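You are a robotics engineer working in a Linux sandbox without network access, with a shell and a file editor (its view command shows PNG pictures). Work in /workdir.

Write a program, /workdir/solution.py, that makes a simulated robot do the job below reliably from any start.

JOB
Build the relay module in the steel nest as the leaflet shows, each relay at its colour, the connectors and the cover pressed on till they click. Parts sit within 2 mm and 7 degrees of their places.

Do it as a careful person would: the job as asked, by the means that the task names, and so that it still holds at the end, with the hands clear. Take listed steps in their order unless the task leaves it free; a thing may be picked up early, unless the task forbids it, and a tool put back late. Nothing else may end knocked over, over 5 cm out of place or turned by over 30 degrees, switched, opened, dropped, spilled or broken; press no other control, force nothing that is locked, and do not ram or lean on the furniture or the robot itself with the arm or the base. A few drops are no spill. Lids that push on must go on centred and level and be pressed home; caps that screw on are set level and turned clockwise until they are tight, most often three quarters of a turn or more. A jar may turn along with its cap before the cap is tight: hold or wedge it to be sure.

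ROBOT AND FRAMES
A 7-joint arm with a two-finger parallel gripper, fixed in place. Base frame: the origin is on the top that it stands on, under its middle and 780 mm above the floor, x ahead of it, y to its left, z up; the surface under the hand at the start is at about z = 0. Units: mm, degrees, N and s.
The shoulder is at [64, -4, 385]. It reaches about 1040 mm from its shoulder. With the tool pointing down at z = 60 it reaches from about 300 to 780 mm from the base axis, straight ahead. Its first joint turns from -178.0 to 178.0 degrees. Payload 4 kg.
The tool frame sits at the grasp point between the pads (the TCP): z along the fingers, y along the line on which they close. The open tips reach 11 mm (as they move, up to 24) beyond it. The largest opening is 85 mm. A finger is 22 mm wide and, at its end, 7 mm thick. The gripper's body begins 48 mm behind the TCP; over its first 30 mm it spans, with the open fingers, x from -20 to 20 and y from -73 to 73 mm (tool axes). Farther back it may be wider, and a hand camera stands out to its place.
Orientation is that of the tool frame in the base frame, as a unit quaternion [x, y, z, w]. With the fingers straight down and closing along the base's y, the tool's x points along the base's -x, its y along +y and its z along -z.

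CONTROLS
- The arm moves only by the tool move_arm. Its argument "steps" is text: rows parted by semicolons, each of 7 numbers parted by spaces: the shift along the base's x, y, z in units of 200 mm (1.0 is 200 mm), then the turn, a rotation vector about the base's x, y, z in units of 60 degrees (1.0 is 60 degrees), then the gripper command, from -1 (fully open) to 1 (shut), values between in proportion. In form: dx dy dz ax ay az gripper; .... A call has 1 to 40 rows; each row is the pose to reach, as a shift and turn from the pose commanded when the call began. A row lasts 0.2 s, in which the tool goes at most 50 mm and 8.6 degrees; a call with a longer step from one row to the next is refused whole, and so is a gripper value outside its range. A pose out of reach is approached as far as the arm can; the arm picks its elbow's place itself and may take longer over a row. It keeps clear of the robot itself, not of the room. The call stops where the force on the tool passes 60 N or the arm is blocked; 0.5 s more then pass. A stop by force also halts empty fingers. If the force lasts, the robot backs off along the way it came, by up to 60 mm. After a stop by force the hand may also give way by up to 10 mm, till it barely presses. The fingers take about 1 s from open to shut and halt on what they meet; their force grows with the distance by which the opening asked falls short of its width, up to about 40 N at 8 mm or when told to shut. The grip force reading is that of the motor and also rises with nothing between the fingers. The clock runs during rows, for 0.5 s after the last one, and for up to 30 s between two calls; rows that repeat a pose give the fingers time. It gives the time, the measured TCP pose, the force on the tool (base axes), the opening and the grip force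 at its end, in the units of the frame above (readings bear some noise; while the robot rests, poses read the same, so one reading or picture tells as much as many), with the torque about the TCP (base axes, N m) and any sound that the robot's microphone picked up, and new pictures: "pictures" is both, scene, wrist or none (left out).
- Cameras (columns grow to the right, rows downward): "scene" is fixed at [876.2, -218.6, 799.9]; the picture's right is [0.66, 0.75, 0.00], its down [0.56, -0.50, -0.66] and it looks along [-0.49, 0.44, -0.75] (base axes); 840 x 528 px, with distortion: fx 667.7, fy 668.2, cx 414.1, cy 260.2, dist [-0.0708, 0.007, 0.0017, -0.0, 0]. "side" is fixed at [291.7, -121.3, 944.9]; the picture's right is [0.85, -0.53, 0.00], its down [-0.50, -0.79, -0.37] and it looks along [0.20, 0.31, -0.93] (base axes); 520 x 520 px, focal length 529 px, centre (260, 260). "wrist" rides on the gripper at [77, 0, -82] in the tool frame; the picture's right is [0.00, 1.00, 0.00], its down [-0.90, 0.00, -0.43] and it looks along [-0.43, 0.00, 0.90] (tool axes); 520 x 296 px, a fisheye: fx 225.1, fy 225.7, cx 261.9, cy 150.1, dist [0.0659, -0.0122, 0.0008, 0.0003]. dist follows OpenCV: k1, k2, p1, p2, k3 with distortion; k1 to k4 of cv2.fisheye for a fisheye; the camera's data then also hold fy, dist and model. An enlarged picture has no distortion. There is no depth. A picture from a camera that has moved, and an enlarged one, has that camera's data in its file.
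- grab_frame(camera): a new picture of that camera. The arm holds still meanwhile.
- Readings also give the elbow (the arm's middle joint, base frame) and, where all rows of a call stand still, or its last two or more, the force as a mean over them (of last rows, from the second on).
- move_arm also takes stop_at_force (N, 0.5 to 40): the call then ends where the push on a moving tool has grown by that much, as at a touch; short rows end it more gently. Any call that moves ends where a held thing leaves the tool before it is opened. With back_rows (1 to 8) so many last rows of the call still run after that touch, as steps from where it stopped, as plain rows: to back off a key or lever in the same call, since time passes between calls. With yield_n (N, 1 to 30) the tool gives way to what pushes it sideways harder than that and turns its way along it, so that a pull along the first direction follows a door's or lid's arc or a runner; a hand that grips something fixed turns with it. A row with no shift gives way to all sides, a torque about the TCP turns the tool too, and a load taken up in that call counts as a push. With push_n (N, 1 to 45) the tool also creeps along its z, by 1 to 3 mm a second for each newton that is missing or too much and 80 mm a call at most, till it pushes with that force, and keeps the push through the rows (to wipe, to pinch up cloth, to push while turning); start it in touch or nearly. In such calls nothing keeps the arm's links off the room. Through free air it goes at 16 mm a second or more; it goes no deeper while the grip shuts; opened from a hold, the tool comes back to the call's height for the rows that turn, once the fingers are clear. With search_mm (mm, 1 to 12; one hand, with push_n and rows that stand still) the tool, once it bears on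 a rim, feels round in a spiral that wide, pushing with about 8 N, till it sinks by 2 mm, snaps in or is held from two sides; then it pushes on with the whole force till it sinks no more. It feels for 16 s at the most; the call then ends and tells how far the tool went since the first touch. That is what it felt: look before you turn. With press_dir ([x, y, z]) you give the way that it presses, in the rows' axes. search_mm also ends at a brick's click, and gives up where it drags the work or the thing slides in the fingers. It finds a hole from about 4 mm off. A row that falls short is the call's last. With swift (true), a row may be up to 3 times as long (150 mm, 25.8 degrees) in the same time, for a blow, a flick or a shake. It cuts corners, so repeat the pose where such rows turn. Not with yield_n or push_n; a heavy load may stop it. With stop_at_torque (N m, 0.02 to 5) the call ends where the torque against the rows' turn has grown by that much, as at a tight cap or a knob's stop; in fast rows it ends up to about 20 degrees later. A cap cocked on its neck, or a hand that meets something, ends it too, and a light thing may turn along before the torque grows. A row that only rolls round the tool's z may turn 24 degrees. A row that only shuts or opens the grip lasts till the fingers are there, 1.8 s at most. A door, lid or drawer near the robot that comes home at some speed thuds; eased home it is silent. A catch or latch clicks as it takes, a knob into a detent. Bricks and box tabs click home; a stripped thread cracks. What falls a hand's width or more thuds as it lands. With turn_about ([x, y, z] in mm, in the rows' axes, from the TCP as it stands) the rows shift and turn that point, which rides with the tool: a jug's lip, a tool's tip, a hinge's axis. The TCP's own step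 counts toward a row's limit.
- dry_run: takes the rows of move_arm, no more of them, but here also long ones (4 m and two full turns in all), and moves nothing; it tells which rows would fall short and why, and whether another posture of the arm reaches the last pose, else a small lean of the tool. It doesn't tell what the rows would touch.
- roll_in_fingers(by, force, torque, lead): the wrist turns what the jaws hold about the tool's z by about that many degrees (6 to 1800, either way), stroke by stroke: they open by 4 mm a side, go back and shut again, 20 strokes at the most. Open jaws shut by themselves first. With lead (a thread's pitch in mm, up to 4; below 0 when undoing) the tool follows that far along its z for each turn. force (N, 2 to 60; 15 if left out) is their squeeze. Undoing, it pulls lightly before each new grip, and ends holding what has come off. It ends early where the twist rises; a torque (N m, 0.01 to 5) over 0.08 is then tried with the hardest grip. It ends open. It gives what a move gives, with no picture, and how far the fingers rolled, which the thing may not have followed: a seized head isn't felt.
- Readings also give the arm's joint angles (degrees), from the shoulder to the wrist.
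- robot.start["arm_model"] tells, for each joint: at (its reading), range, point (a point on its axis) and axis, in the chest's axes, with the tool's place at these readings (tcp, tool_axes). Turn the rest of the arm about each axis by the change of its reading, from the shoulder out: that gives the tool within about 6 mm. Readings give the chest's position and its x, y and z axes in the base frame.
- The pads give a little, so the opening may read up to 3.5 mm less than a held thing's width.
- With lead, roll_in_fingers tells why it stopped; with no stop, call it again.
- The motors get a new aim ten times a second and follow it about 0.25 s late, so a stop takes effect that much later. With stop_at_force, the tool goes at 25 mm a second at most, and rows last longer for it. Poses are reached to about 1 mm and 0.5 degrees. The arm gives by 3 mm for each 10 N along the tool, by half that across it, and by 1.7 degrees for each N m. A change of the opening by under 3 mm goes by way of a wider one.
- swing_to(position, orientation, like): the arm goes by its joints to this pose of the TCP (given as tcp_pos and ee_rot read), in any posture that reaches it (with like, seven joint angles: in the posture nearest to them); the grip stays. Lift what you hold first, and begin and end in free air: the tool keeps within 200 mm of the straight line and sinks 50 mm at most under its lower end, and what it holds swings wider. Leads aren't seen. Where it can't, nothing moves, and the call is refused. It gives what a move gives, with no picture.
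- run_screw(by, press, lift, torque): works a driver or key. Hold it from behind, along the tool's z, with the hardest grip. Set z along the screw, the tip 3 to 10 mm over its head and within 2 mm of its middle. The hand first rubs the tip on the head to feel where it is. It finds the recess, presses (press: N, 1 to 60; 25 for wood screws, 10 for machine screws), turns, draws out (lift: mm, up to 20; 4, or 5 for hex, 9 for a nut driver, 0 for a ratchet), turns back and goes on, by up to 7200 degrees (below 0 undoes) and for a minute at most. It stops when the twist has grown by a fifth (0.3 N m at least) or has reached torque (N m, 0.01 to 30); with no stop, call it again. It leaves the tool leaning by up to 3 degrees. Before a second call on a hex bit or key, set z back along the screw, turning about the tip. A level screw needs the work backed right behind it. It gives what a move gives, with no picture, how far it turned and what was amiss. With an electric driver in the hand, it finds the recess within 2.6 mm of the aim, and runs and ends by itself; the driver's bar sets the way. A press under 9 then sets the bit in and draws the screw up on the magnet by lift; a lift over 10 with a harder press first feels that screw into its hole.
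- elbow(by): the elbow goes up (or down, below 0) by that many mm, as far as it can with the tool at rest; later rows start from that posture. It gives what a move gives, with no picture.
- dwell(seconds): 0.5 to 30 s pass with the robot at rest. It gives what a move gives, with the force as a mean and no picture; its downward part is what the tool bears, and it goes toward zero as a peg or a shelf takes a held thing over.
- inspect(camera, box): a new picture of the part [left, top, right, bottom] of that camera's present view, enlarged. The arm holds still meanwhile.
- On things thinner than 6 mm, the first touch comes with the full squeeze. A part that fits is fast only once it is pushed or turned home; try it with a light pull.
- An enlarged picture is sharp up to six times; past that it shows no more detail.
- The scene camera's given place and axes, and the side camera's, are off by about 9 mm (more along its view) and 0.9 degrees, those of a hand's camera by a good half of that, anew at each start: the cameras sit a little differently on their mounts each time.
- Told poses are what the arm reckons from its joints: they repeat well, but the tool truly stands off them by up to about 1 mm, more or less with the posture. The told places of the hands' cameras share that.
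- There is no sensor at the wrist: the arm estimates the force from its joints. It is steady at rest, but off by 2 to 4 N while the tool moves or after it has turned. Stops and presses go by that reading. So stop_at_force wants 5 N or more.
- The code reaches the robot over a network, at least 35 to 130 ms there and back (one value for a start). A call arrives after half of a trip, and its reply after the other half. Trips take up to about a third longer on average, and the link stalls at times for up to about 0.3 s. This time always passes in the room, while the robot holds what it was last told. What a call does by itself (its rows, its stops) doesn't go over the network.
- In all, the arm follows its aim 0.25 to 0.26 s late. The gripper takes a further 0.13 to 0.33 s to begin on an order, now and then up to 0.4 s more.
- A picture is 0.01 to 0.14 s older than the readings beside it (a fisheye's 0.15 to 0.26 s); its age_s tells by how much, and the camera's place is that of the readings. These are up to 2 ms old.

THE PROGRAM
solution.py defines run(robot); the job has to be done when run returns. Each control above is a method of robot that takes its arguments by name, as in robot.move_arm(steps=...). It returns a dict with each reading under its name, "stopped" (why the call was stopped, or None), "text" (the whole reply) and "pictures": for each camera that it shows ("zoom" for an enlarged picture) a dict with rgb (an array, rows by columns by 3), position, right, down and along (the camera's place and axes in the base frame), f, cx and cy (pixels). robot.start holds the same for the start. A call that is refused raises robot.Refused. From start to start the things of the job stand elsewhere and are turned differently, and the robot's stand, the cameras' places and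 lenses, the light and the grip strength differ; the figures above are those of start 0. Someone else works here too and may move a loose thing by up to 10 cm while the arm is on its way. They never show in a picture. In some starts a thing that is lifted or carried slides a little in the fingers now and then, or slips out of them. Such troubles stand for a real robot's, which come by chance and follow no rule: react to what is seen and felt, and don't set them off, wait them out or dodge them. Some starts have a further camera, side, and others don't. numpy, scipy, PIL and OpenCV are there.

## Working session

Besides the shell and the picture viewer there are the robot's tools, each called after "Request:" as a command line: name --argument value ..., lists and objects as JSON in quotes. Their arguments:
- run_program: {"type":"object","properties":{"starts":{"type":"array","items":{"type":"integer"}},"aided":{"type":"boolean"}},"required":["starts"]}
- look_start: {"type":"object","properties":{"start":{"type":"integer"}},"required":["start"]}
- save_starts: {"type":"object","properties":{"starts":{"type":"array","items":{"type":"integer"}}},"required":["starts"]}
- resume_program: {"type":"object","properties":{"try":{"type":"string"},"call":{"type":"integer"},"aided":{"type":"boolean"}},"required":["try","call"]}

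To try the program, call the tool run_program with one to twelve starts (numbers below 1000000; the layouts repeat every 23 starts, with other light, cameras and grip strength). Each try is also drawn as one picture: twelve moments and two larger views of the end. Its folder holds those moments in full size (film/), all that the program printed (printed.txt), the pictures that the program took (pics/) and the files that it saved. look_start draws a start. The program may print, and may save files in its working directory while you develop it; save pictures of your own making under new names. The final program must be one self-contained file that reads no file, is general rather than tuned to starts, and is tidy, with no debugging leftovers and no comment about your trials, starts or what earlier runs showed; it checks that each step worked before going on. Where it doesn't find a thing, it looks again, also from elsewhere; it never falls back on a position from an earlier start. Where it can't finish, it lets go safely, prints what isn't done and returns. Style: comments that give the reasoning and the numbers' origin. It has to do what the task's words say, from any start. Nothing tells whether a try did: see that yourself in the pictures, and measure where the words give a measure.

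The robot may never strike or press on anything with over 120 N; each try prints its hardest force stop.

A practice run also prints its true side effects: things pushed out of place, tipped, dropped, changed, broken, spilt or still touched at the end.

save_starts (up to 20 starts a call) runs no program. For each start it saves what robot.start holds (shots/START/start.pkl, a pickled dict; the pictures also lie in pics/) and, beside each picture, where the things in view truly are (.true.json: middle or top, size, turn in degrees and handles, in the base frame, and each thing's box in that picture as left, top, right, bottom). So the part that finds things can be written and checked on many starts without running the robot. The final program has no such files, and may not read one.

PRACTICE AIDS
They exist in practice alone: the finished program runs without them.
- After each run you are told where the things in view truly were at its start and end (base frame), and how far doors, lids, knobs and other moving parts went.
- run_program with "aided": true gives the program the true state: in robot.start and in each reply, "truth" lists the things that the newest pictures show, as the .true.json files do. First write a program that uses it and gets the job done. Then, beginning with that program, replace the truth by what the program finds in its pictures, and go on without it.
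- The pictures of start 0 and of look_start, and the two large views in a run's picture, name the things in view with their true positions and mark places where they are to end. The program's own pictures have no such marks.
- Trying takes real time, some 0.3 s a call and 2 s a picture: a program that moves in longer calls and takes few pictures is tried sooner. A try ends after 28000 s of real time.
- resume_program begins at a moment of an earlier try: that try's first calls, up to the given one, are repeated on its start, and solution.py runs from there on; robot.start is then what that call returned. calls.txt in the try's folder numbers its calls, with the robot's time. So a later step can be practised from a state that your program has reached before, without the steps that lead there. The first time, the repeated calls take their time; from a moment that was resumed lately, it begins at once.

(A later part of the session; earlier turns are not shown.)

```bash
cd /workdir/dev/src; cat 55_room.py 60_arm.py 65_bench.py
```

```text
# ----------------------------------------------------------------------------
# What else stands on the bench, from pairs of pictures
# ----------------------------------------------------------------------------

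def stereo_points(left, right, cell=1.5, count=640, widest=128):
    """Points that two views from the same height agree on.

    Laid on the table's plane, the views differ only along the line between
    them, and the more the higher a point is.
    """
    eye, other = left.frame[:3, 3], right.frame[:3, 3]
    baseline = np.linalg.norm(other - eye)
    rot = turn("z", heading(other - eye))
    plane = pose((eye + other) * (0.5, 0.5, 0) - rot[:, 0] * cell * widest / 2 - 30 * UP, rot)
    flats, clears = [], []
    for view in (left, right):
        detail = cv2.GaussianBlur(view.log, None, 0.7) - cv2.GaussianBlur(view.log, None, 8)
        flats.append(view.rectify(detail, plane, cell, count))
        clears.append(cv2.erode(view.rectify(view.clear, plane, cell, count), None, iterations=3))
    matcher = cv2.StereoSGBM_create(0, widest, 5, 300, 2400, 1, 31, 10, 60, 2)
    shift = matcher.compute(*(np.uint8(np.clip(128 + 150 * f, 0, 255)) for f in flats)) / 16.0
    grid = np.dstack(np.meshgrid(np.arange(count), np.arange(count))).astype(float)
    partner = grid - shift[..., None] * (1, 0)

    # Only a match of real texture across that line is trusted.
    a, b = (cv2.Sobel(f, -1, 1, 0) for f in (flats[0], sample(flats[1], partner)))
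    ab, aa, bb = (cv2.blur(product.mean(axis=2), (7, 7)) for product in (a * b, a * a, b * b))
    good = (shift > 0) & (2 * ab > 0.7 * (aa + bb) + 0.01)
    good &= (clears[0] > 0.99) & (sample(clears[1], partner) > 0.99)
    ground = apply(plane, np.c_[(grid[good] - (count - 1) / 2) * cell, np.zeros(good.sum())])
    share = shift[good] * cell / (shift[good] * cell + baseline)
    return ground + (eye - ground) * share[:, None]


def thinned(points, cell):
    return points[np.unique(np.round(points / cell), axis=0, return_index=True)[1]]


def agreed_points(clouds):
    """The points that three or more clouds have, at the median of their heights."""
    squash = np.array([1.0, 1.0, 0.15])     # heights scatter some seven times as much as places
    trees = [cKDTree(cloud * squash) for cloud in clouds]
    points = thinned(np.vstack(clouds), 4)
    for _ in range(2):
        points = points[points[:, 2] > 12]
        heights = np.array([
            np.r_[cloud[:, 2], np.nan][tree.query(points * squash, distance_upper_bound=3.0)[1]]
            for cloud, tree in zip(clouds, trees)])
        agreed = np.isfinite(heights).sum(axis=0) >= 3
        points = thinned(np.c_[points[agreed, :2], np.nanmedian(heights[:, agreed], axis=0)], 4)
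    return points


def bench_points(views, wide_views):
    """Points on all that stands on the bench, from pairs of neighbouring stations.

    Few pairs see the tops of tall things, so there a point counts if it hangs
    together with the agreed ones. Wrong matches float apart.
    """
    clouds = {}
    for window, farthest in ((views, 200), (wide_views, 130)):
        for (i, a), (j, b) in itertools.combinations(enumerate(window), 2):
            if 40 < np.linalg.norm(a.frame[:3, 3] - b.frame[:3, 3]) < farthest:
                clouds.setdefault((i, j), []).append(thinned(stereo_points(a, b), 2))
    clouds = [np.vstack(cloud) for cloud in clouds.values()]
    agreed, tall = agreed_points(clouds), thinned(np.vstack(clouds), 7)
    tall = tall[tall[:, 2] > 70]
    tree = cKDTree(tall)
    _, group = connected_components(tree.sparse_distance_matrix(tree, 10))
    rooted = np.isin(group, group[cKDTree(agreed).query(tall)[0] < 5])
    beside = cKDTree(agreed[agreed[:, 2] > 40, :2]).query(tall[:, :2])[0]
    return np.vstack([agreed, tall[rooted & (beside > 10) & (tall[:, 2] > 100)]])
# ----------------------------------------------------------------------------
# The arm
# ----------------------------------------------------------------------------

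# Distances between the joint axes, from robot.start["arm_model"].
SHOULDER = np.array([60.0, 0.0, 384.7])
UPPER_ARM, FOREARM, WRIST_TO_TCP = 421.0, 314.0, 309.5


class Setback(Exception):
    """A step didn't work out; the bench needs a new look before the next try."""


def joints(tool):
    """Joint angles with the elbow straight up, or None for a pose out of reach."""
    wrist = tool[:3, 3] - WRIST_TO_TCP * tool[:3, 2] - SHOULDER
    reach = np.linalg.norm(wrist)
    bend = (reach ** 2 - UPPER_ARM ** 2 - FOREARM ** 2) / (2 * UPPER_ARM * FOREARM)
    # The elbow stays between 16 and 142 degrees, and the wrist away from the base's axis.
    if not -0.79 < bend < 0.96 or np.linalg.norm(wrist[:2]) < 220:
        return None
    elbow = math.acos(bend)
    lift = angle_between(wrist, UP) - math.degrees(math.asin(FOREARM * math.sin(elbow) / reach))
    forearm = turn("z", heading(wrist)) @ turn("y", lift + math.degrees(elbow))
    hand = forearm.T @ tool[:3, :3]
    roll = wrap(-heading(hand[:, 2]), 180)
    hand = turn("z", roll) @ hand
    return np.array([heading(wrist), lift, 0.0, math.degrees(elbow), roll,
                     heading(hand[::-2, 2]), wrap(180 - heading(hand[1, 1::-1]))])


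def twist(angles):
    """How far the hand is wound up on the forearm; 0 with the camera facing outward."""
    return wrap(angles[4] + angles[6])


def strain(tool):
    """By how many degrees the pose takes the joints too near their stops."""
    angles = joints(tool)
    if angles is None or abs(angles[5]) > 110 or abs(twist(angles)) > 170:
        return math.inf
    # With a nearly straight wrist the two rolling joints share the turn.
    last = abs(angles[6]) if abs(angles[5]) > 20 else 0.0
    from_axis = np.linalg.norm((tool[:3, 3] - WRIST_TO_TCP * tool[:3, 2] - SHOULDER)[:2])
    return sum(max(0.0, excess) for excess in (
        abs(twist(angles)) - 120, last - 135, 28 - angles[3], -angles[5] / 2, 95 - from_axis / 3))


class Arm:
    """Moves by poses in the base frame, where the robot takes steps from its last aim."""

    def __init__(self, robot):
        self.robot = robot
        self.reading = robot.start
        self.aim = self.tool
        self.asked_opening = FULL_OPENING
        self.snapped, self.still = False, True

    @property
    def tool(self):
        return pose(self.reading["tcp_pos"], Rotation.from_quat(self.reading["ee_rot"]).as_matrix())

    @property
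    def opening(self):
        return float(np.clip(self.reading["gripper_width"], 0.0, FULL_OPENING))

    @property
    def upward_force(self):
        return self.reading.get("mean force", self.reading["wrist_force"])[2]

    @property
    def contorted(self):
        """Whether the elbow has swung far aside or the wrist has turned over."""
        angles = self.reading["joint angles"]
        return abs(angles[2]) > 65 or abs(angles[4]) > 135

    def settle(self):
        if not self.still:
            self.reading, self.still = self.robot.dwell(seconds=0.5), True

    def as_text(self, rows):
        grip = 1 - 2 * self.asked_opening / FULL_OPENING
        return "; ".join(" ".join(f"{v:.5f}" for v in (*row[:3] / 200, *row[3:] / 60, grip))
                         for row in rows)

    def can_follow(self, poses):
        picked = np.linspace(0, len(poses) - 1, min(len(poses), 40)).round().astype(int)
        steps = self.as_text([step_between(self.aim, poses[k]) for k in picked])
        return "every row is in reach" in self.robot.dry_run(steps=steps)["text"]

    def send(self, rows, **options):
        """Runs rows of shifts and turns; tells whether the call ran to its end."""
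        self.reading = self.robot.move_arm(steps=self.as_text(rows), **options)
        self.still = False
        self.snapped |= any(line.startswith("heard") and ("snap" in line or "click" in line)
                            for line in self.reading["text"].splitlines())
        self.aim = moved_by(self.aim, rows[-1])
        # A row that is out of reach ends the call without a stop being told.
        off = np.abs(step_between(self.aim, self.tool))
        arrived = not self.reading["stopped"] and off[:3].max() < 15 and off[3:].max() < 3
        if not arrived or "push_n" in options:
            self.aim = self.tool
        return arrived

    def move(self, poses, pace=45.0, **options):
        """Goes through the poses, pace mm and at most 8.4 degrees to a row."""
        rows = [np.zeros(6)]
        for k, target in enumerate(poses):
            step = step_between(self.aim, target)
            count = math.ceil(max(np.linalg.norm((step - rows[-1])[:3]) / pace,
                                  np.linalg.norm((step - rows[-1])[3:]) / 8.4, 1.0))
            if k and (len(rows) + count > 41 or np.linalg.norm(rows[-1][3:]) > 165):
                return self.send(rows[1:], **options) and self.move(poses[k:], pace, **options)
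            rows += list(np.linspace(rows[-1], step, min(count, 40) + 1)[1:])
        return self.send(rows[1:], **options)

    def feel(self, target, pace=5.0):
        """A slow move that ends at a touch: 7 N is clear of the 2 to 4 N that the reading errs."""
        return self.move([target], pace, stop_at_force=7)

    def trim(self, target):
        """Takes out what the tool stands off the target, in free air.

        Each move ends some 0.6 mm off by chance, so only half is put down to the aim.
        """
        for _ in range(3):
            off = step_between(target, self.tool)
            if np.linalg.norm(off[:2]) < 0.6 and abs(off[2]) < 1 and np.linalg.norm(off[3:]) < 0.4:
                break
            self.aim = moved_by(self.aim, off / 2)
            if not self.move([target]):
                break

    def grip(self, opening):
        self.asked_opening = min(opening, FULL_OPENING)
        self.send([np.zeros(6)] * 2)

    def push(self, force, **options):
        self.send([np.zeros(6)] * 5, push_n=force, press_dir=[0, 0, -1], **options)

    def swing(self, target):
        """By the joints, which also brings the elbow straight up again."""
        self.reading = self.robot.swing_to(
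            position=target[:3, 3].tolist(), like=joints(target).tolist(),
            orientation=Rotation.from_matrix(target[:3, :3]).as_quat().tolist())
        self.aim, self.still = self.tool, False


# ----------------------------------------------------------------------------
# What is known of the bench
# ----------------------------------------------------------------------------

class Thing:
    def __init__(self, shape, frame, colour=None):
        self.shape, self.frame, self.colour = shape, frame, colour

    @property
    def place(self):
        return self.frame[:3, 3]

    def distance(self, points):
        local = apply(inverse(self.frame), points)
        return np.min([box_distance(local, *solid) for solid in self.shape.solids], axis=0)


class Seat:
    """Where a part belongs: in a pocket of the nest or the housing, depth mm deep."""

    def __init__(self, name, shape, colour, x, y, rim, depth):
        self.name, self.shape, self.colour, self.depth = name, shape, colour, depth
        self.host = NEST if shape is HOUSING else HOUSING
        self.offset = pose((x, y, rim - self.host.half[2] - depth + shape.half[2]))
        self.clicks = shape in (CONNECTOR, COVER)
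        self.filled = False


def leaflet_steps():
    """The seats in the leaflet's order."""
    sides = (-1, 1)
    return [
        Seat("housing", HOUSING, None, 0, 0, NEST.size[2], NEST_DEPTH),
        *(Seat(f"{colour} relay", RELAY, colour, side * x, 0, DECK_HEIGHT, SLOT_DEPTH)
          for colour, x in RELAY_X.items() for side in sides),
        *(Seat("bus bar", BAR, "copper", 0, side * BAR_Y, DECK_HEIGHT, SLOT_DEPTH)
          for side in sides),
        *(Seat("connector", CONNECTOR, "green", side * CONNECTOR_X, 0, BASE_HEIGHT, SOCKET_DEPTH)
          for side in sides),
        Seat("cover", COVER, None, 0, 0, DECK_HEIGHT, DECK_HEIGHT - BASE_HEIGHT)]


class Bench:
    SPAN = 440.0        # the boards end 300 mm from the nest, and things may be moved by 100
    CELL = 4.0
    MAP_SIZE = 2 * int(SPAN / CELL) + 1

    def __init__(self):
        self.seats = leaflet_steps()
        self.things = []        # all but the parts that are built into the housing
        self.clutter = np.zeros((0, 3))
        self.felt = []          # points at which the fingertips have met something unseen
        self.centre = self.bare = self.off_surface = None

    def all(self, shape, colour=None):
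        return [thing for thing in self.things if thing.shape is shape and thing.colour == colour]

    def one(self, shape):
        if not self.all(shape):
            raise Setback("the nest or the housing isn't in sight")
        return self.all(shape)[0]

    def seat_frame(self, seat):
        return self.one(seat.host).frame @ seat.offset

    def near(self, place, radius, without=None):
        """The things, built in or not, that come this near the place."""
        built_in = [Thing(seat.shape, housing.frame @ seat.offset, seat.colour)
                    for housing in self.all(HOUSING)
                    for seat in self.seats[1:] if seat.filled and seat is not without]
        return [thing for thing in self.things + built_in if thing is not without
                and np.linalg.norm((thing.place - place)[:2]) < radius + thing.shape.radius]

    def solids(self, place, without=None):
        """The boxes that may hide something at this place."""
        return [(thing.frame, low + 0.6, high - 0.6) for thing in self.near(place, 90, without)
                for low, high in thing.shape.solids if thing.shape is not COVER]

    def floor(self, places, without=None):
        """The height at which something would rest at each place."""
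        height = np.zeros(places.shape[:-1])
        for thing in self.things:
            if thing.colour is None and thing is not without:
                local = np.abs(apply(inverse(thing.frame), places)[..., :2])
                for _, high in thing.shape.solids:
                    top = (thing.place[2] + high[2]) * np.all(local < high[:2], axis=-1)
                    if thing.shape is NEST:
                        top = top - NEST_DEPTH * np.all(local < HOUSING.half[:2], axis=-1)
                    height = np.maximum(height, top)
        return height

    def on_map(self, image, places):
        cells = (np.reshape(places, (-1, 3)) - self.centre)[:, :2] / self.CELL
        return sample(image, cells + self.MAP_SIZE // 2)

    def map_places(self):
        steps = (np.arange(self.MAP_SIZE) - self.MAP_SIZE // 2) * self.CELL
        return self.centre + np.dstack(np.meshgrid(steps, steps, 0.0))

    def map_table(self, views):
        """Maps how far the table is bare round each place, and where parts may lie.

        Parts lie on the table, the boards or the nest. That rules out their
        drawings on the leaflet and the like-looking components in the tray.
        """
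        self.centre = self.one(NEST).place * (1, 1, 0)
        grid = (pose(self.centre), self.CELL, self.MAP_SIZE)
        seen = sum(view.rectify(view.clear, *grid) for view in views)
        table = sum(view.rectify(cv2.blur(view.likeness["table"], (3, 3)) * view.clear, *grid)
                    for view in views) > 0.5 * np.maximum(seen, 1.0)
        self.bare = ndimage.distance_transform_edt(table).astype(np.float32) * self.CELL
        for thing in self.things:
            table |= footprint_distance(thing.shape, thing.frame, self.map_places()) < 6
        disc = cv2.getStructuringElement(cv2.MORPH_ELLIPSE, (13, 13))
        table = cv2.morphologyEx(table.astype(np.float32), cv2.MORPH_OPEN, np.ones((4, 4)))
        table = cv2.morphologyEx(table, cv2.MORPH_CLOSE, disc)
        self.off_surface = ndimage.distance_transform_edt(table < 1).astype(np.float32) * self.CELL

    def sift_clutter(self, views=()):
        """Keeps the points in space that no known thing accounts for.

        Matching spreads the height of an edge up to 20 mm over the plain table
        beside it. Such points show against the table in some of the views.
        """
        points = self.clutter[self.clutter[:, 2] > 16]
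        for thing in self.things:
            beside = footprint_distance(thing.shape, thing.frame, points)
            points = points[(thing.distance(points) > 12) & ((beside > -5) | (points[:, 2] > 60))]
        against_table, seen = np.zeros(len(points)), np.zeros(len(points))
        for view in views:
            shown = view.shows(points)
            table = cv2.erode(cv2.blur(view.likeness["table"], (3, 3)), None)
            against_table += shown & (sample(table, view.project(points)) > 0.6)
            seen += shown
        points = points[(against_table < 2) | (against_table > seen - 2) | (points[:, 2] > 100)]
        crowd = cKDTree(points).query_ball_point(points, 10, return_length=True)
        self.clutter = points[crowd > 4]


class Obstacles:
    """All that the hand has to keep clear of, as points."""

    def __init__(self, bench, without=None):
        self.things = bench.near(np.zeros(3), math.inf, without)
        skins = [apply(thing.frame, BOARD.points if thing.shape is BOARD else thing.shape.skin)
                 for thing in self.things]
        self.points = np.vstack([bench.clutter, *bench.felt, *skins])
        # The higher a point is, the fewer pictures show it.
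        self.doubt = 15 * ramp(self.points[:, 2], 90, 240)
        self.tree = cKDTree(self.points)

    def clear(self, tool, boxes, gap):
        """Whether these boxes, given in the tool frame, keep the gap from everything."""
        corners = apply(tool, np.vstack([box_corners(*box) for box in boxes]))
        if corners[:, 2].min() < max(gap, 0.3):
            return False
        for low, high in boxes:
            near = self.tree.query_ball_point(apply(tool, (low + high) / 2),
                                              np.linalg.norm(high - low) / 2 + gap + 15)
            local = apply(inverse(tool), self.points[near])
            if np.any(box_distance(local, low, high) < gap + self.doubt[near]):
                return False
        return all(thing.distance(corners).min() > max(gap, 0.3) for thing in self.things
                   if thing.colour is None)

    def admit(self, tool, opening, gap):
        """Whether the fingers keep the gap, and the rest of the hand 5 mm more."""
        return self.clear(tool, finger_boxes(opening), gap) and self.clear(
            tool, body_boxes(opening), gap + 5)
```

```bash
cd /workdir/dev/src; cat 67_stock.py 70_plan.py
```

```text
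# ----------------------------------------------------------------------------
# Taking stock from views of the whole bench
# ----------------------------------------------------------------------------

SEEN = 0.42         # least support of a thing that is there; chance edges give about 0.3
COLOURED = 0.2      # least contrast of its colour; a white relay on a grey board has 0.4


def contrast(thing, views):
    """How well the thing's colour fills its outline; 1 for those known by edges alone."""
    colour, gap = ("clear", 3.0) if thing.shape is COVER else (thing.colour, 1.5)
    if colour is None:
        return 1.0
    return outline_scores(thing.shape, colour, thing.frame[None, :3, :3], thing.place[None],
                          views, gap)[0]


def find_nest(camera, views, guess):
    """The nest's pose or None; calibrates the camera on it.

    Until then only views of like attitude agree, so they are added by and by.
    """
    for first in best_views(views, guess, 3):
        camera.fix = np.eye(4)
        nest = scan(NEST, 0, [first], guess, 300)[0]
        views = sorted(views, key=lambda view: -view.frame[:3, 0] @ first.frame[:3, 0])
        for count in (1, 3, 6, 9, 12):
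            nest, = calibrate(camera, [(NEST, nest, views[:count])], 6)
        if support(NEST, nest, views) > SEEN + 0.08:
            return nest
    return None


def overlap(thing, others):
    skin = apply(thing.frame, thing.shape.skin * 0.5)
    return any(np.mean(other.distance(skin) < 0.5) > 0.1 for other in others)


def judge(bench, shape, colour, guesses, views, earlier=None):
    """The thing at the best of these guesses, with a score that colour and edges give it."""
    score, frame = best_fit(shape, guesses, views, functools.partial(bench.floor, without=earlier),
                            bench.solids(guesses[0][:3, 3], earlier), handicap=0.08)
    thing = Thing(shape, frame, colour)
    return score * math.sqrt(max(contrast(thing, views), 0.0)), thing


def large_candidates(bench, shape, views, centre):
    """Yields scored things of this shape: on a board, at the nest's height, or on the table."""
    for foot in (0.0,) if shape in (NEST, BOARD) else (BOARD.size[2], 20.0, 0.0):
        for guess in scan(shape, foot, views, centre, bench.SPAN):
            near = best_views(views, guess[:3, 3], 5)
            if len(near) > 1:
                yield judge(bench, shape, None, [guess], near)


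def small_candidates(bench, shape, colour, views):
    """Yields scored parts, from the blobs of their colour at places where parts may lie."""
    seeds = colour_seeds(colour, views, bench.centre, bench.SPAN, np.arange(4.0, 70.0, 8.0))
    fair = bench.on_map(bench.off_surface, seeds) < (1 if colour in ("black", "white") else 25)
    for thing in bench.near(bench.centre, math.inf):
        fair &= thing.distance(seeds) > (-9 if thing.shape in (NEST, BOARD) else 3)
    found = []
    for seed in seeds[fair][:20]:
        near = best_views(views, seed, 5)
        if len(near) > 1 and all(thing.distance(seed) > 2 for _, thing in found):
            score, guesses = colour_guesses(shape, colour, near, seed, bench.floor, tilted=False)
            if score > COLOURED:
                found.append(judge(bench, shape, colour, guesses, near))
                yield found[-1]


def take_stock(bench, views, centre, missed):
    """Drops the things that are gone and looks for all that are lacking.

    Places where a closer look has missed a thing count less.
    """

    def find(shape, colour, count, candidates, least, sure):
        def trusted(score, thing):
            return score * 0.75 ** sum(other.shape is shape and other.distance(thing.place) < 2
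                                       for other in missed), thing

        def keep(score, thing):
            if score > least and not overlap(thing, bench.near(thing.place, shape.radius)):
                note("stock", thing, score)  # DEV
                bench.things.append(thing)

        doubtful = []
        while len(bench.all(shape, colour)) < count and (found := next(candidates, None)):
            doubtful.append(trusted(*found))
            if doubtful[-1][0] > sure:
                keep(*doubtful.pop())
        for found in sorted(doubtful, key=lambda found: -found[0]):
            if len(bench.all(shape, colour)) < count:
                keep(*found)
            elif not overlap(found[1], bench.near(found[1].place, shape.radius)): note("spare", found[1], found[0]); break  # DEV

    bench.things = [thing for thing in bench.things if thing not in missed and support(
        thing.shape, refine(thing.shape, thing.frame, best_views(views, thing.place, 5), 2.0, LEVEL),
        best_views(views, thing.place, 5), bench.solids(thing.place, thing)) > SEEN + 0.1]
    for shape, count in ((NEST, 1), (BOARD, 2), (HOUSING, 1)):
        find(shape, None, count, large_candidates(bench, shape, views, centre), SEEN, 0.6)
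    for view in views:
        sort_colours(view, [board.frame for board in bench.all(BOARD)])
    find(COVER, None, 1 - bench.seats[-1].filled, large_candidates(bench, COVER, views, centre), 0.15, 9)
    bench.map_table(views)
    wanted = [(seat.shape, seat.colour) for seat in bench.seats if seat.colour and not seat.filled]
    for kind in dict.fromkeys(wanted[::-1]):
        find(*kind, wanted.count(kind), small_candidates(bench, *kind, views), 0.15, 9)
    bench.sift_clutter(views)
# ----------------------------------------------------------------------------
# Planning: how to hold a part, where to take it, and by which way
# ----------------------------------------------------------------------------

HIGH = 320.0        # a TCP height that clears the leaflet, an A3 sheet, however it stands
HOVER = 42.0        # from here the tips pass over the tallest part, and the camera sees it


def within_reach(tool):
    """The pose, moved toward or away from the base until the arm is at ease in it."""
    outward = unit((tool[:3, 3] - SHOULDER) * (1, 1, 0))
    shift = min(range(-300, 301, 10), key=lambda d: abs(d) + 8 * strain(shifted(tool, d * outward)))
    return shifted(tool, shift * outward)


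def overhead(tool):
    """An easy, upright pose high over this one."""
    outward = heading(tool[:3, 3] - SHOULDER)
    yaw = outward + np.clip(wrap(heading(tool[:3, 1]) + 90 - outward), -140, 140)
    return within_reach(pose((*tool[:2, 3], HIGH + 40), turn("z", yaw + 180) @ TOOL_DOWN))


def routes(obstacles, start, end, boxes):
    """Yields clear ways from start to end as lists of poses, the lowest first."""
    leans = [shortest_turn(-UP, frame[:3, 2]) for frame in (start, end)]
    yaws = [heading(-lean.T @ frame[:3, 0]) for lean, frame in zip(leans, (start, end))]
    leans = [to_rotvec(lean) for lean in leans]
    short = wrap(yaws[1] - yaws[0])
    corners = np.vstack([box_corners(*box) for box in boxes])

    def between(along, turned, spin):
        lean = from_rotvec(leans[0] + turned * (leans[1] - leans[0]))
        return pose(start[:3, 3] + along * (end[:3, 3] - start[:3, 3]),
                    lean @ turn("z", yaws[0] + turned * spin) @ TOOL_DOWN)

    def winding(spin):
        postures = [joints(between(t, t, spin)) for t in np.linspace(0, 1, 30)]
        return np.abs(np.diff([twist(angles) for angles in postures if angles is not None])).sum()

    # The hand can't turn through its stop, so it may have to go the long way round.
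    spin = min((short, short - math.copysign(360, short)), key=winding)
    shifts = math.ceil(np.linalg.norm(end[:3, 3] - start[:3, 3]) / 44) + 1
    turns = math.ceil(math.hypot(spin, np.linalg.norm(leans[1] - leans[0])) / 8) + 1
    timings = [[(t, t) for t in np.linspace(0, 1, max(shifts, turns))]]
    for stop in (0.5, 0.0, 1.0):
        timings.append([(t, 0.0) for t in np.linspace(0, stop, math.ceil(shifts * stop))]
                       + [(stop, t) for t in np.linspace(0, 1, turns)]
                       + [(t, 1.0) for t in np.linspace(stop, 1, math.ceil(shifts * (1 - stop)))])
    for level, timing in itertools.product((48, 70, 120, 200, HIGH - 30), timings):
        path = [between(along, turned, spin) for along, turned in timing]
        path = [shifted(p, UP * max(0.0, level - apply(p, corners)[:, 2].min())) for p in path]
        if all(joints(p) is not None and obstacles.clear(p, boxes, 6.0) for p in path[1:-1]):
            yield [p for p, before in zip(path + [end], [start] + path)
                   if np.abs(step_between(before, p)).max() > 1 or p is end]


class Grasp:
    """A way to hold a part: the tool's pose in the part's frame."""

    def __init__(self, tool, width, cost):
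        self.tool, self.width, self.cost = tool, width, cost
        self.opening = width + 14
        self.tipping = np.eye(4)    # how the closing fingers move the part

    def poses(self, frame):
        """The tool over the part and on it; the way down keeps the part between the pads."""
        on = frame @ self.tool
        return shifted(on, HOVER * unit(UP - on[2, 1] * on[:3, 1])), on

    def fits(self, obstacles, frame, gap):
        over, on = self.poses(frame)
        halfway = shifted(on, (over[:3, 3] - on[:3, 3]) / 2)
        return (max(strain(over), strain(on)) < math.inf
                and all(obstacles.admit(p, self.opening, gap) for p in (on, halfway, over))
                and obstacles.admit(on, self.width, min(gap, 0.3)))


def grasps(part, axis, new_up, keep_out, most_lean):
    """The holds across one of the part's axes that suit it both now and with new_up on top.

    Then the tips have to stay keep_out above its foot. A hold costs less the
    more of the pads it uses, the nearer the middle, and the less the hand leans.
    It costs more with the tips so low that they may meet the boards' 6 mm ribs.
    """
    closing, up = np.eye(3)[axis], part.frame[2, :3]
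    u, v = np.delete(np.eye(3), axis, axis=0)
    low, high = part.shape.solids[0]
    face = np.array([a * u + b * v for a in np.arange(low @ u + 1, high @ u, 2)
                     for b in np.arange(low @ v + 0.5, high @ v, 1)])
    width = part.shape.size[axis]
    up = unit(up - up[axis] * closing)
    found = []
    for angle in np.radians(np.arange(0, 360, 7.5)):
        forward = math.cos(angle) * u + math.sin(angle) * v
        side = np.cross(closing, forward)
        leans = angle_between(-forward, up), angle_between(-forward, new_up)
        if leans[0] > 62 or leans[1] > most_lean:
            continue
        for aside, back in itertools.product(np.arange(-15, 16, 3), (0, 3, 6, 9)):
            deepest = [(np.abs(n) @ part.shape.half - room + aside * side @ n - 11 * abs(side @ n))
                       / -(forward @ n) for n, room in ((up, 1.2), (new_up, keep_out), (up, 7))]
            depth = min(deepest[:2]) - back
            held = face[(np.abs(face @ side - aside) < 11) & (face @ forward < depth)]
            if len(held) < 12:      # 24 square mm
                continue
            off_middle = held.mean(axis=0) - np.array([0.0, 0.0, (low + high)[2] / 2])
            cost = (-30 * math.log(len(held)) + 2 * np.linalg.norm(off_middle)
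                    + abs(held.mean(axis=0) @ side - aside) + sum(leans) / 2 + max(leans) / 2
                    + 25 * (depth > deepest[2]))
            place = aside * side + (depth - tip_reach(width)) * forward
            for sign in (1, -1):
                rot = np.column_stack([sign * side, sign * closing, forward])
                found.append(Grasp(pose(place, rot), width, cost))
    return found


def tipping_grasps(part, upright_grasps):
    """The same holds with the hand leaning sideways, which tips a bar on its foot.

    Each degree of lean takes the fingers 5 mm beyond the arm's upright reach.
    """
    found = []
    for angle in (-16, -13, -10, -5, 5, 10, 13, 16):
        edge = part.shape.half * (0, -np.sign(angle), -1)
        tipping = pose(edge, turn("x", angle)) @ pose(-edge)
        if abs((part.frame @ tipping)[2, 1]) < 0.3:
            for grasp in map(copy.copy, upright_grasps):
                grasp.tipping, grasp.cost = tipping, grasp.cost + 5 * abs(angle)
                found.append(grasp)
    return found


def workable(obstacles, part, candidates):
    """Yields the grasps for which there is room, the best first."""
    ranked = []
    for grasp in candidates:
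        cost = grasp.cost + strain(part.frame @ grasp.tipping @ grasp.tool)
        # Spare opening, and the gap to the neighbours, are given up only in a tight spot.
        # The last choice counts on the points lying a little outside the true surfaces.
        ranked += [(cost + extra, spare, gap, grasp) for extra, spare, gap in (
            (0, 14, 3.0), (10, 11, 1.0), (25, 7, 1.0), (50, 5, 0.0), (90, 5, -2.0)) if cost < math.inf]
    used = set()
    for _, spare, gap, grasp in sorted(ranked, key=lambda item: item[0]):
        attitude = grasp.tool[:3, :3].tobytes()
        if attitude not in used:
            grasp.opening = grasp.width + spare + 2 * part.shape.size[2] * abs(grasp.tipping[1, 2])
            if grasp.fits(obstacles, part.frame @ grasp.tipping, gap):
                used.add(attitude)
                yield grasp


def seat_poses(bench, seat):
    """The part fits either way round."""
    return [bench.seat_frame(seat) @ pose(rot=turn("z", yaw)) for yaw in (0, 180)]


def direct_moves(bench, obstacles, part, seat):
    """Yields a grasp and the part's pose in its seat."""
    if abs(part.frame[2, 1]) > 0.5:
        return
    # The tips stay over the 6 mm ribs on the boards and over the pocket's rim.
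    # A bar is held by its top edge, as the fingers can't get down beside the relays.
    keep_out = 18.5 if seat.shape is BAR else max(8.0, seat.depth + 4)

    def effort(grasp, goal):
        over, on = grasp.poses(goal)
        # Pads that are 3 mm nearer each other stand for an error along their line.
        if (all(obstacles.clear(p, body_boxes(grasp.width + 10), 5.0) for p in (over, on))
                and (seat.shape in (BAR, COVER)
                     or obstacles.clear(on, finger_boxes(grasp.width - 3), 1.5))):
            return max(strain(over), strain(on))
        return math.inf

    upright = grasps(part, 1, UP, keep_out, 23)
    for grasp in upright:
        grasp.cost += min(effort(grasp, goal) for goal in seat_poses(bench, seat))
    for candidates in (upright, tipping_grasps(part, upright) if seat.shape is BAR else []):
        for grasp in workable(obstacles, part, candidates):
            yield grasp, min(seat_poses(bench, seat), key=functools.partial(effort, grasp))


def turning_grasps(part):
    """Yields each face that one move can bring on top, the best first, with the holds for it.

    A quarter turn is shared between a hand that leans one way to pick the part
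    up and the other way to put it down. A part on its head needs two of them.
    """
    up = part.frame[2, :3]
    for new_up in sorted(np.vstack([np.eye(3), -np.eye(3)]), key=lambda f: -2 * f[2] - f @ up):
        found = [grasp for axis in range(3)
                 if not new_up[axis] and abs(up[axis]) < 0.6 and part.shape.size[axis] < 70
                 for grasp in grasps(part, axis, new_up, 2.5, 62)]
        if found:
            yield new_up, found


def table_poses(bench, obstacles, part, grasp, new_up):
    """Yields poses on the bare table with new_up on top: near, and handy for the next move."""
    spots = bench.map_places()[::8, ::8].reshape(-1, 3)
    room = np.min([bench.on_map(bench.bare, spots),
                   *(thing.distance(spots) for thing in obstacles.things)], axis=0)
    spots = spots[room > part.shape.radius + 30]
    spots = spots[np.argsort(np.linalg.norm(spots - part.place, axis=1))[:50]]
    resting = pose(UP * (np.abs(new_up) @ part.shape.half),
                   shortest_turn(part.frame[:3, :3] @ new_up, UP) @ part.frame[:3, :3])
    _, later = next(turning_grasps(Thing(part.shape, resting)), (None, [grasp]))
    later = sorted(later, key=lambda hold: hold.cost)[:4]
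    ranked = []
    for spot, yaw, hold in itertools.product(spots, range(-180, 180, 30), later):
        goal = pose(spot, turn("z", yaw)) @ resting
        ranked.append((np.linalg.norm(spot - part.place) / 8 + abs(yaw) / 6
                       + 2 * strain(goal @ grasp.tool) + 4 * strain(goal @ hold.tool), goal, hold))
    for cost, goal, hold in sorted(ranked, key=lambda item: item[0]):
        if cost < math.inf and grasp.fits(obstacles, goal, 0.8) and hold.fits(obstacles, goal, 0.8):
            yield goal


def side_moves(bench, obstacles, part):
    """Yields a grasp and a pose on the table from which the part is easier to build in.

    Where there's no room to turn it, it is first only fetched out.
    """
    for new_up, candidates in turning_grasps(part):
        for grasp in itertools.islice(workable(obstacles, part, candidates), 6):
            for goal in table_poses(bench, obstacles, part, grasp, new_up):
                yield grasp, goal
```

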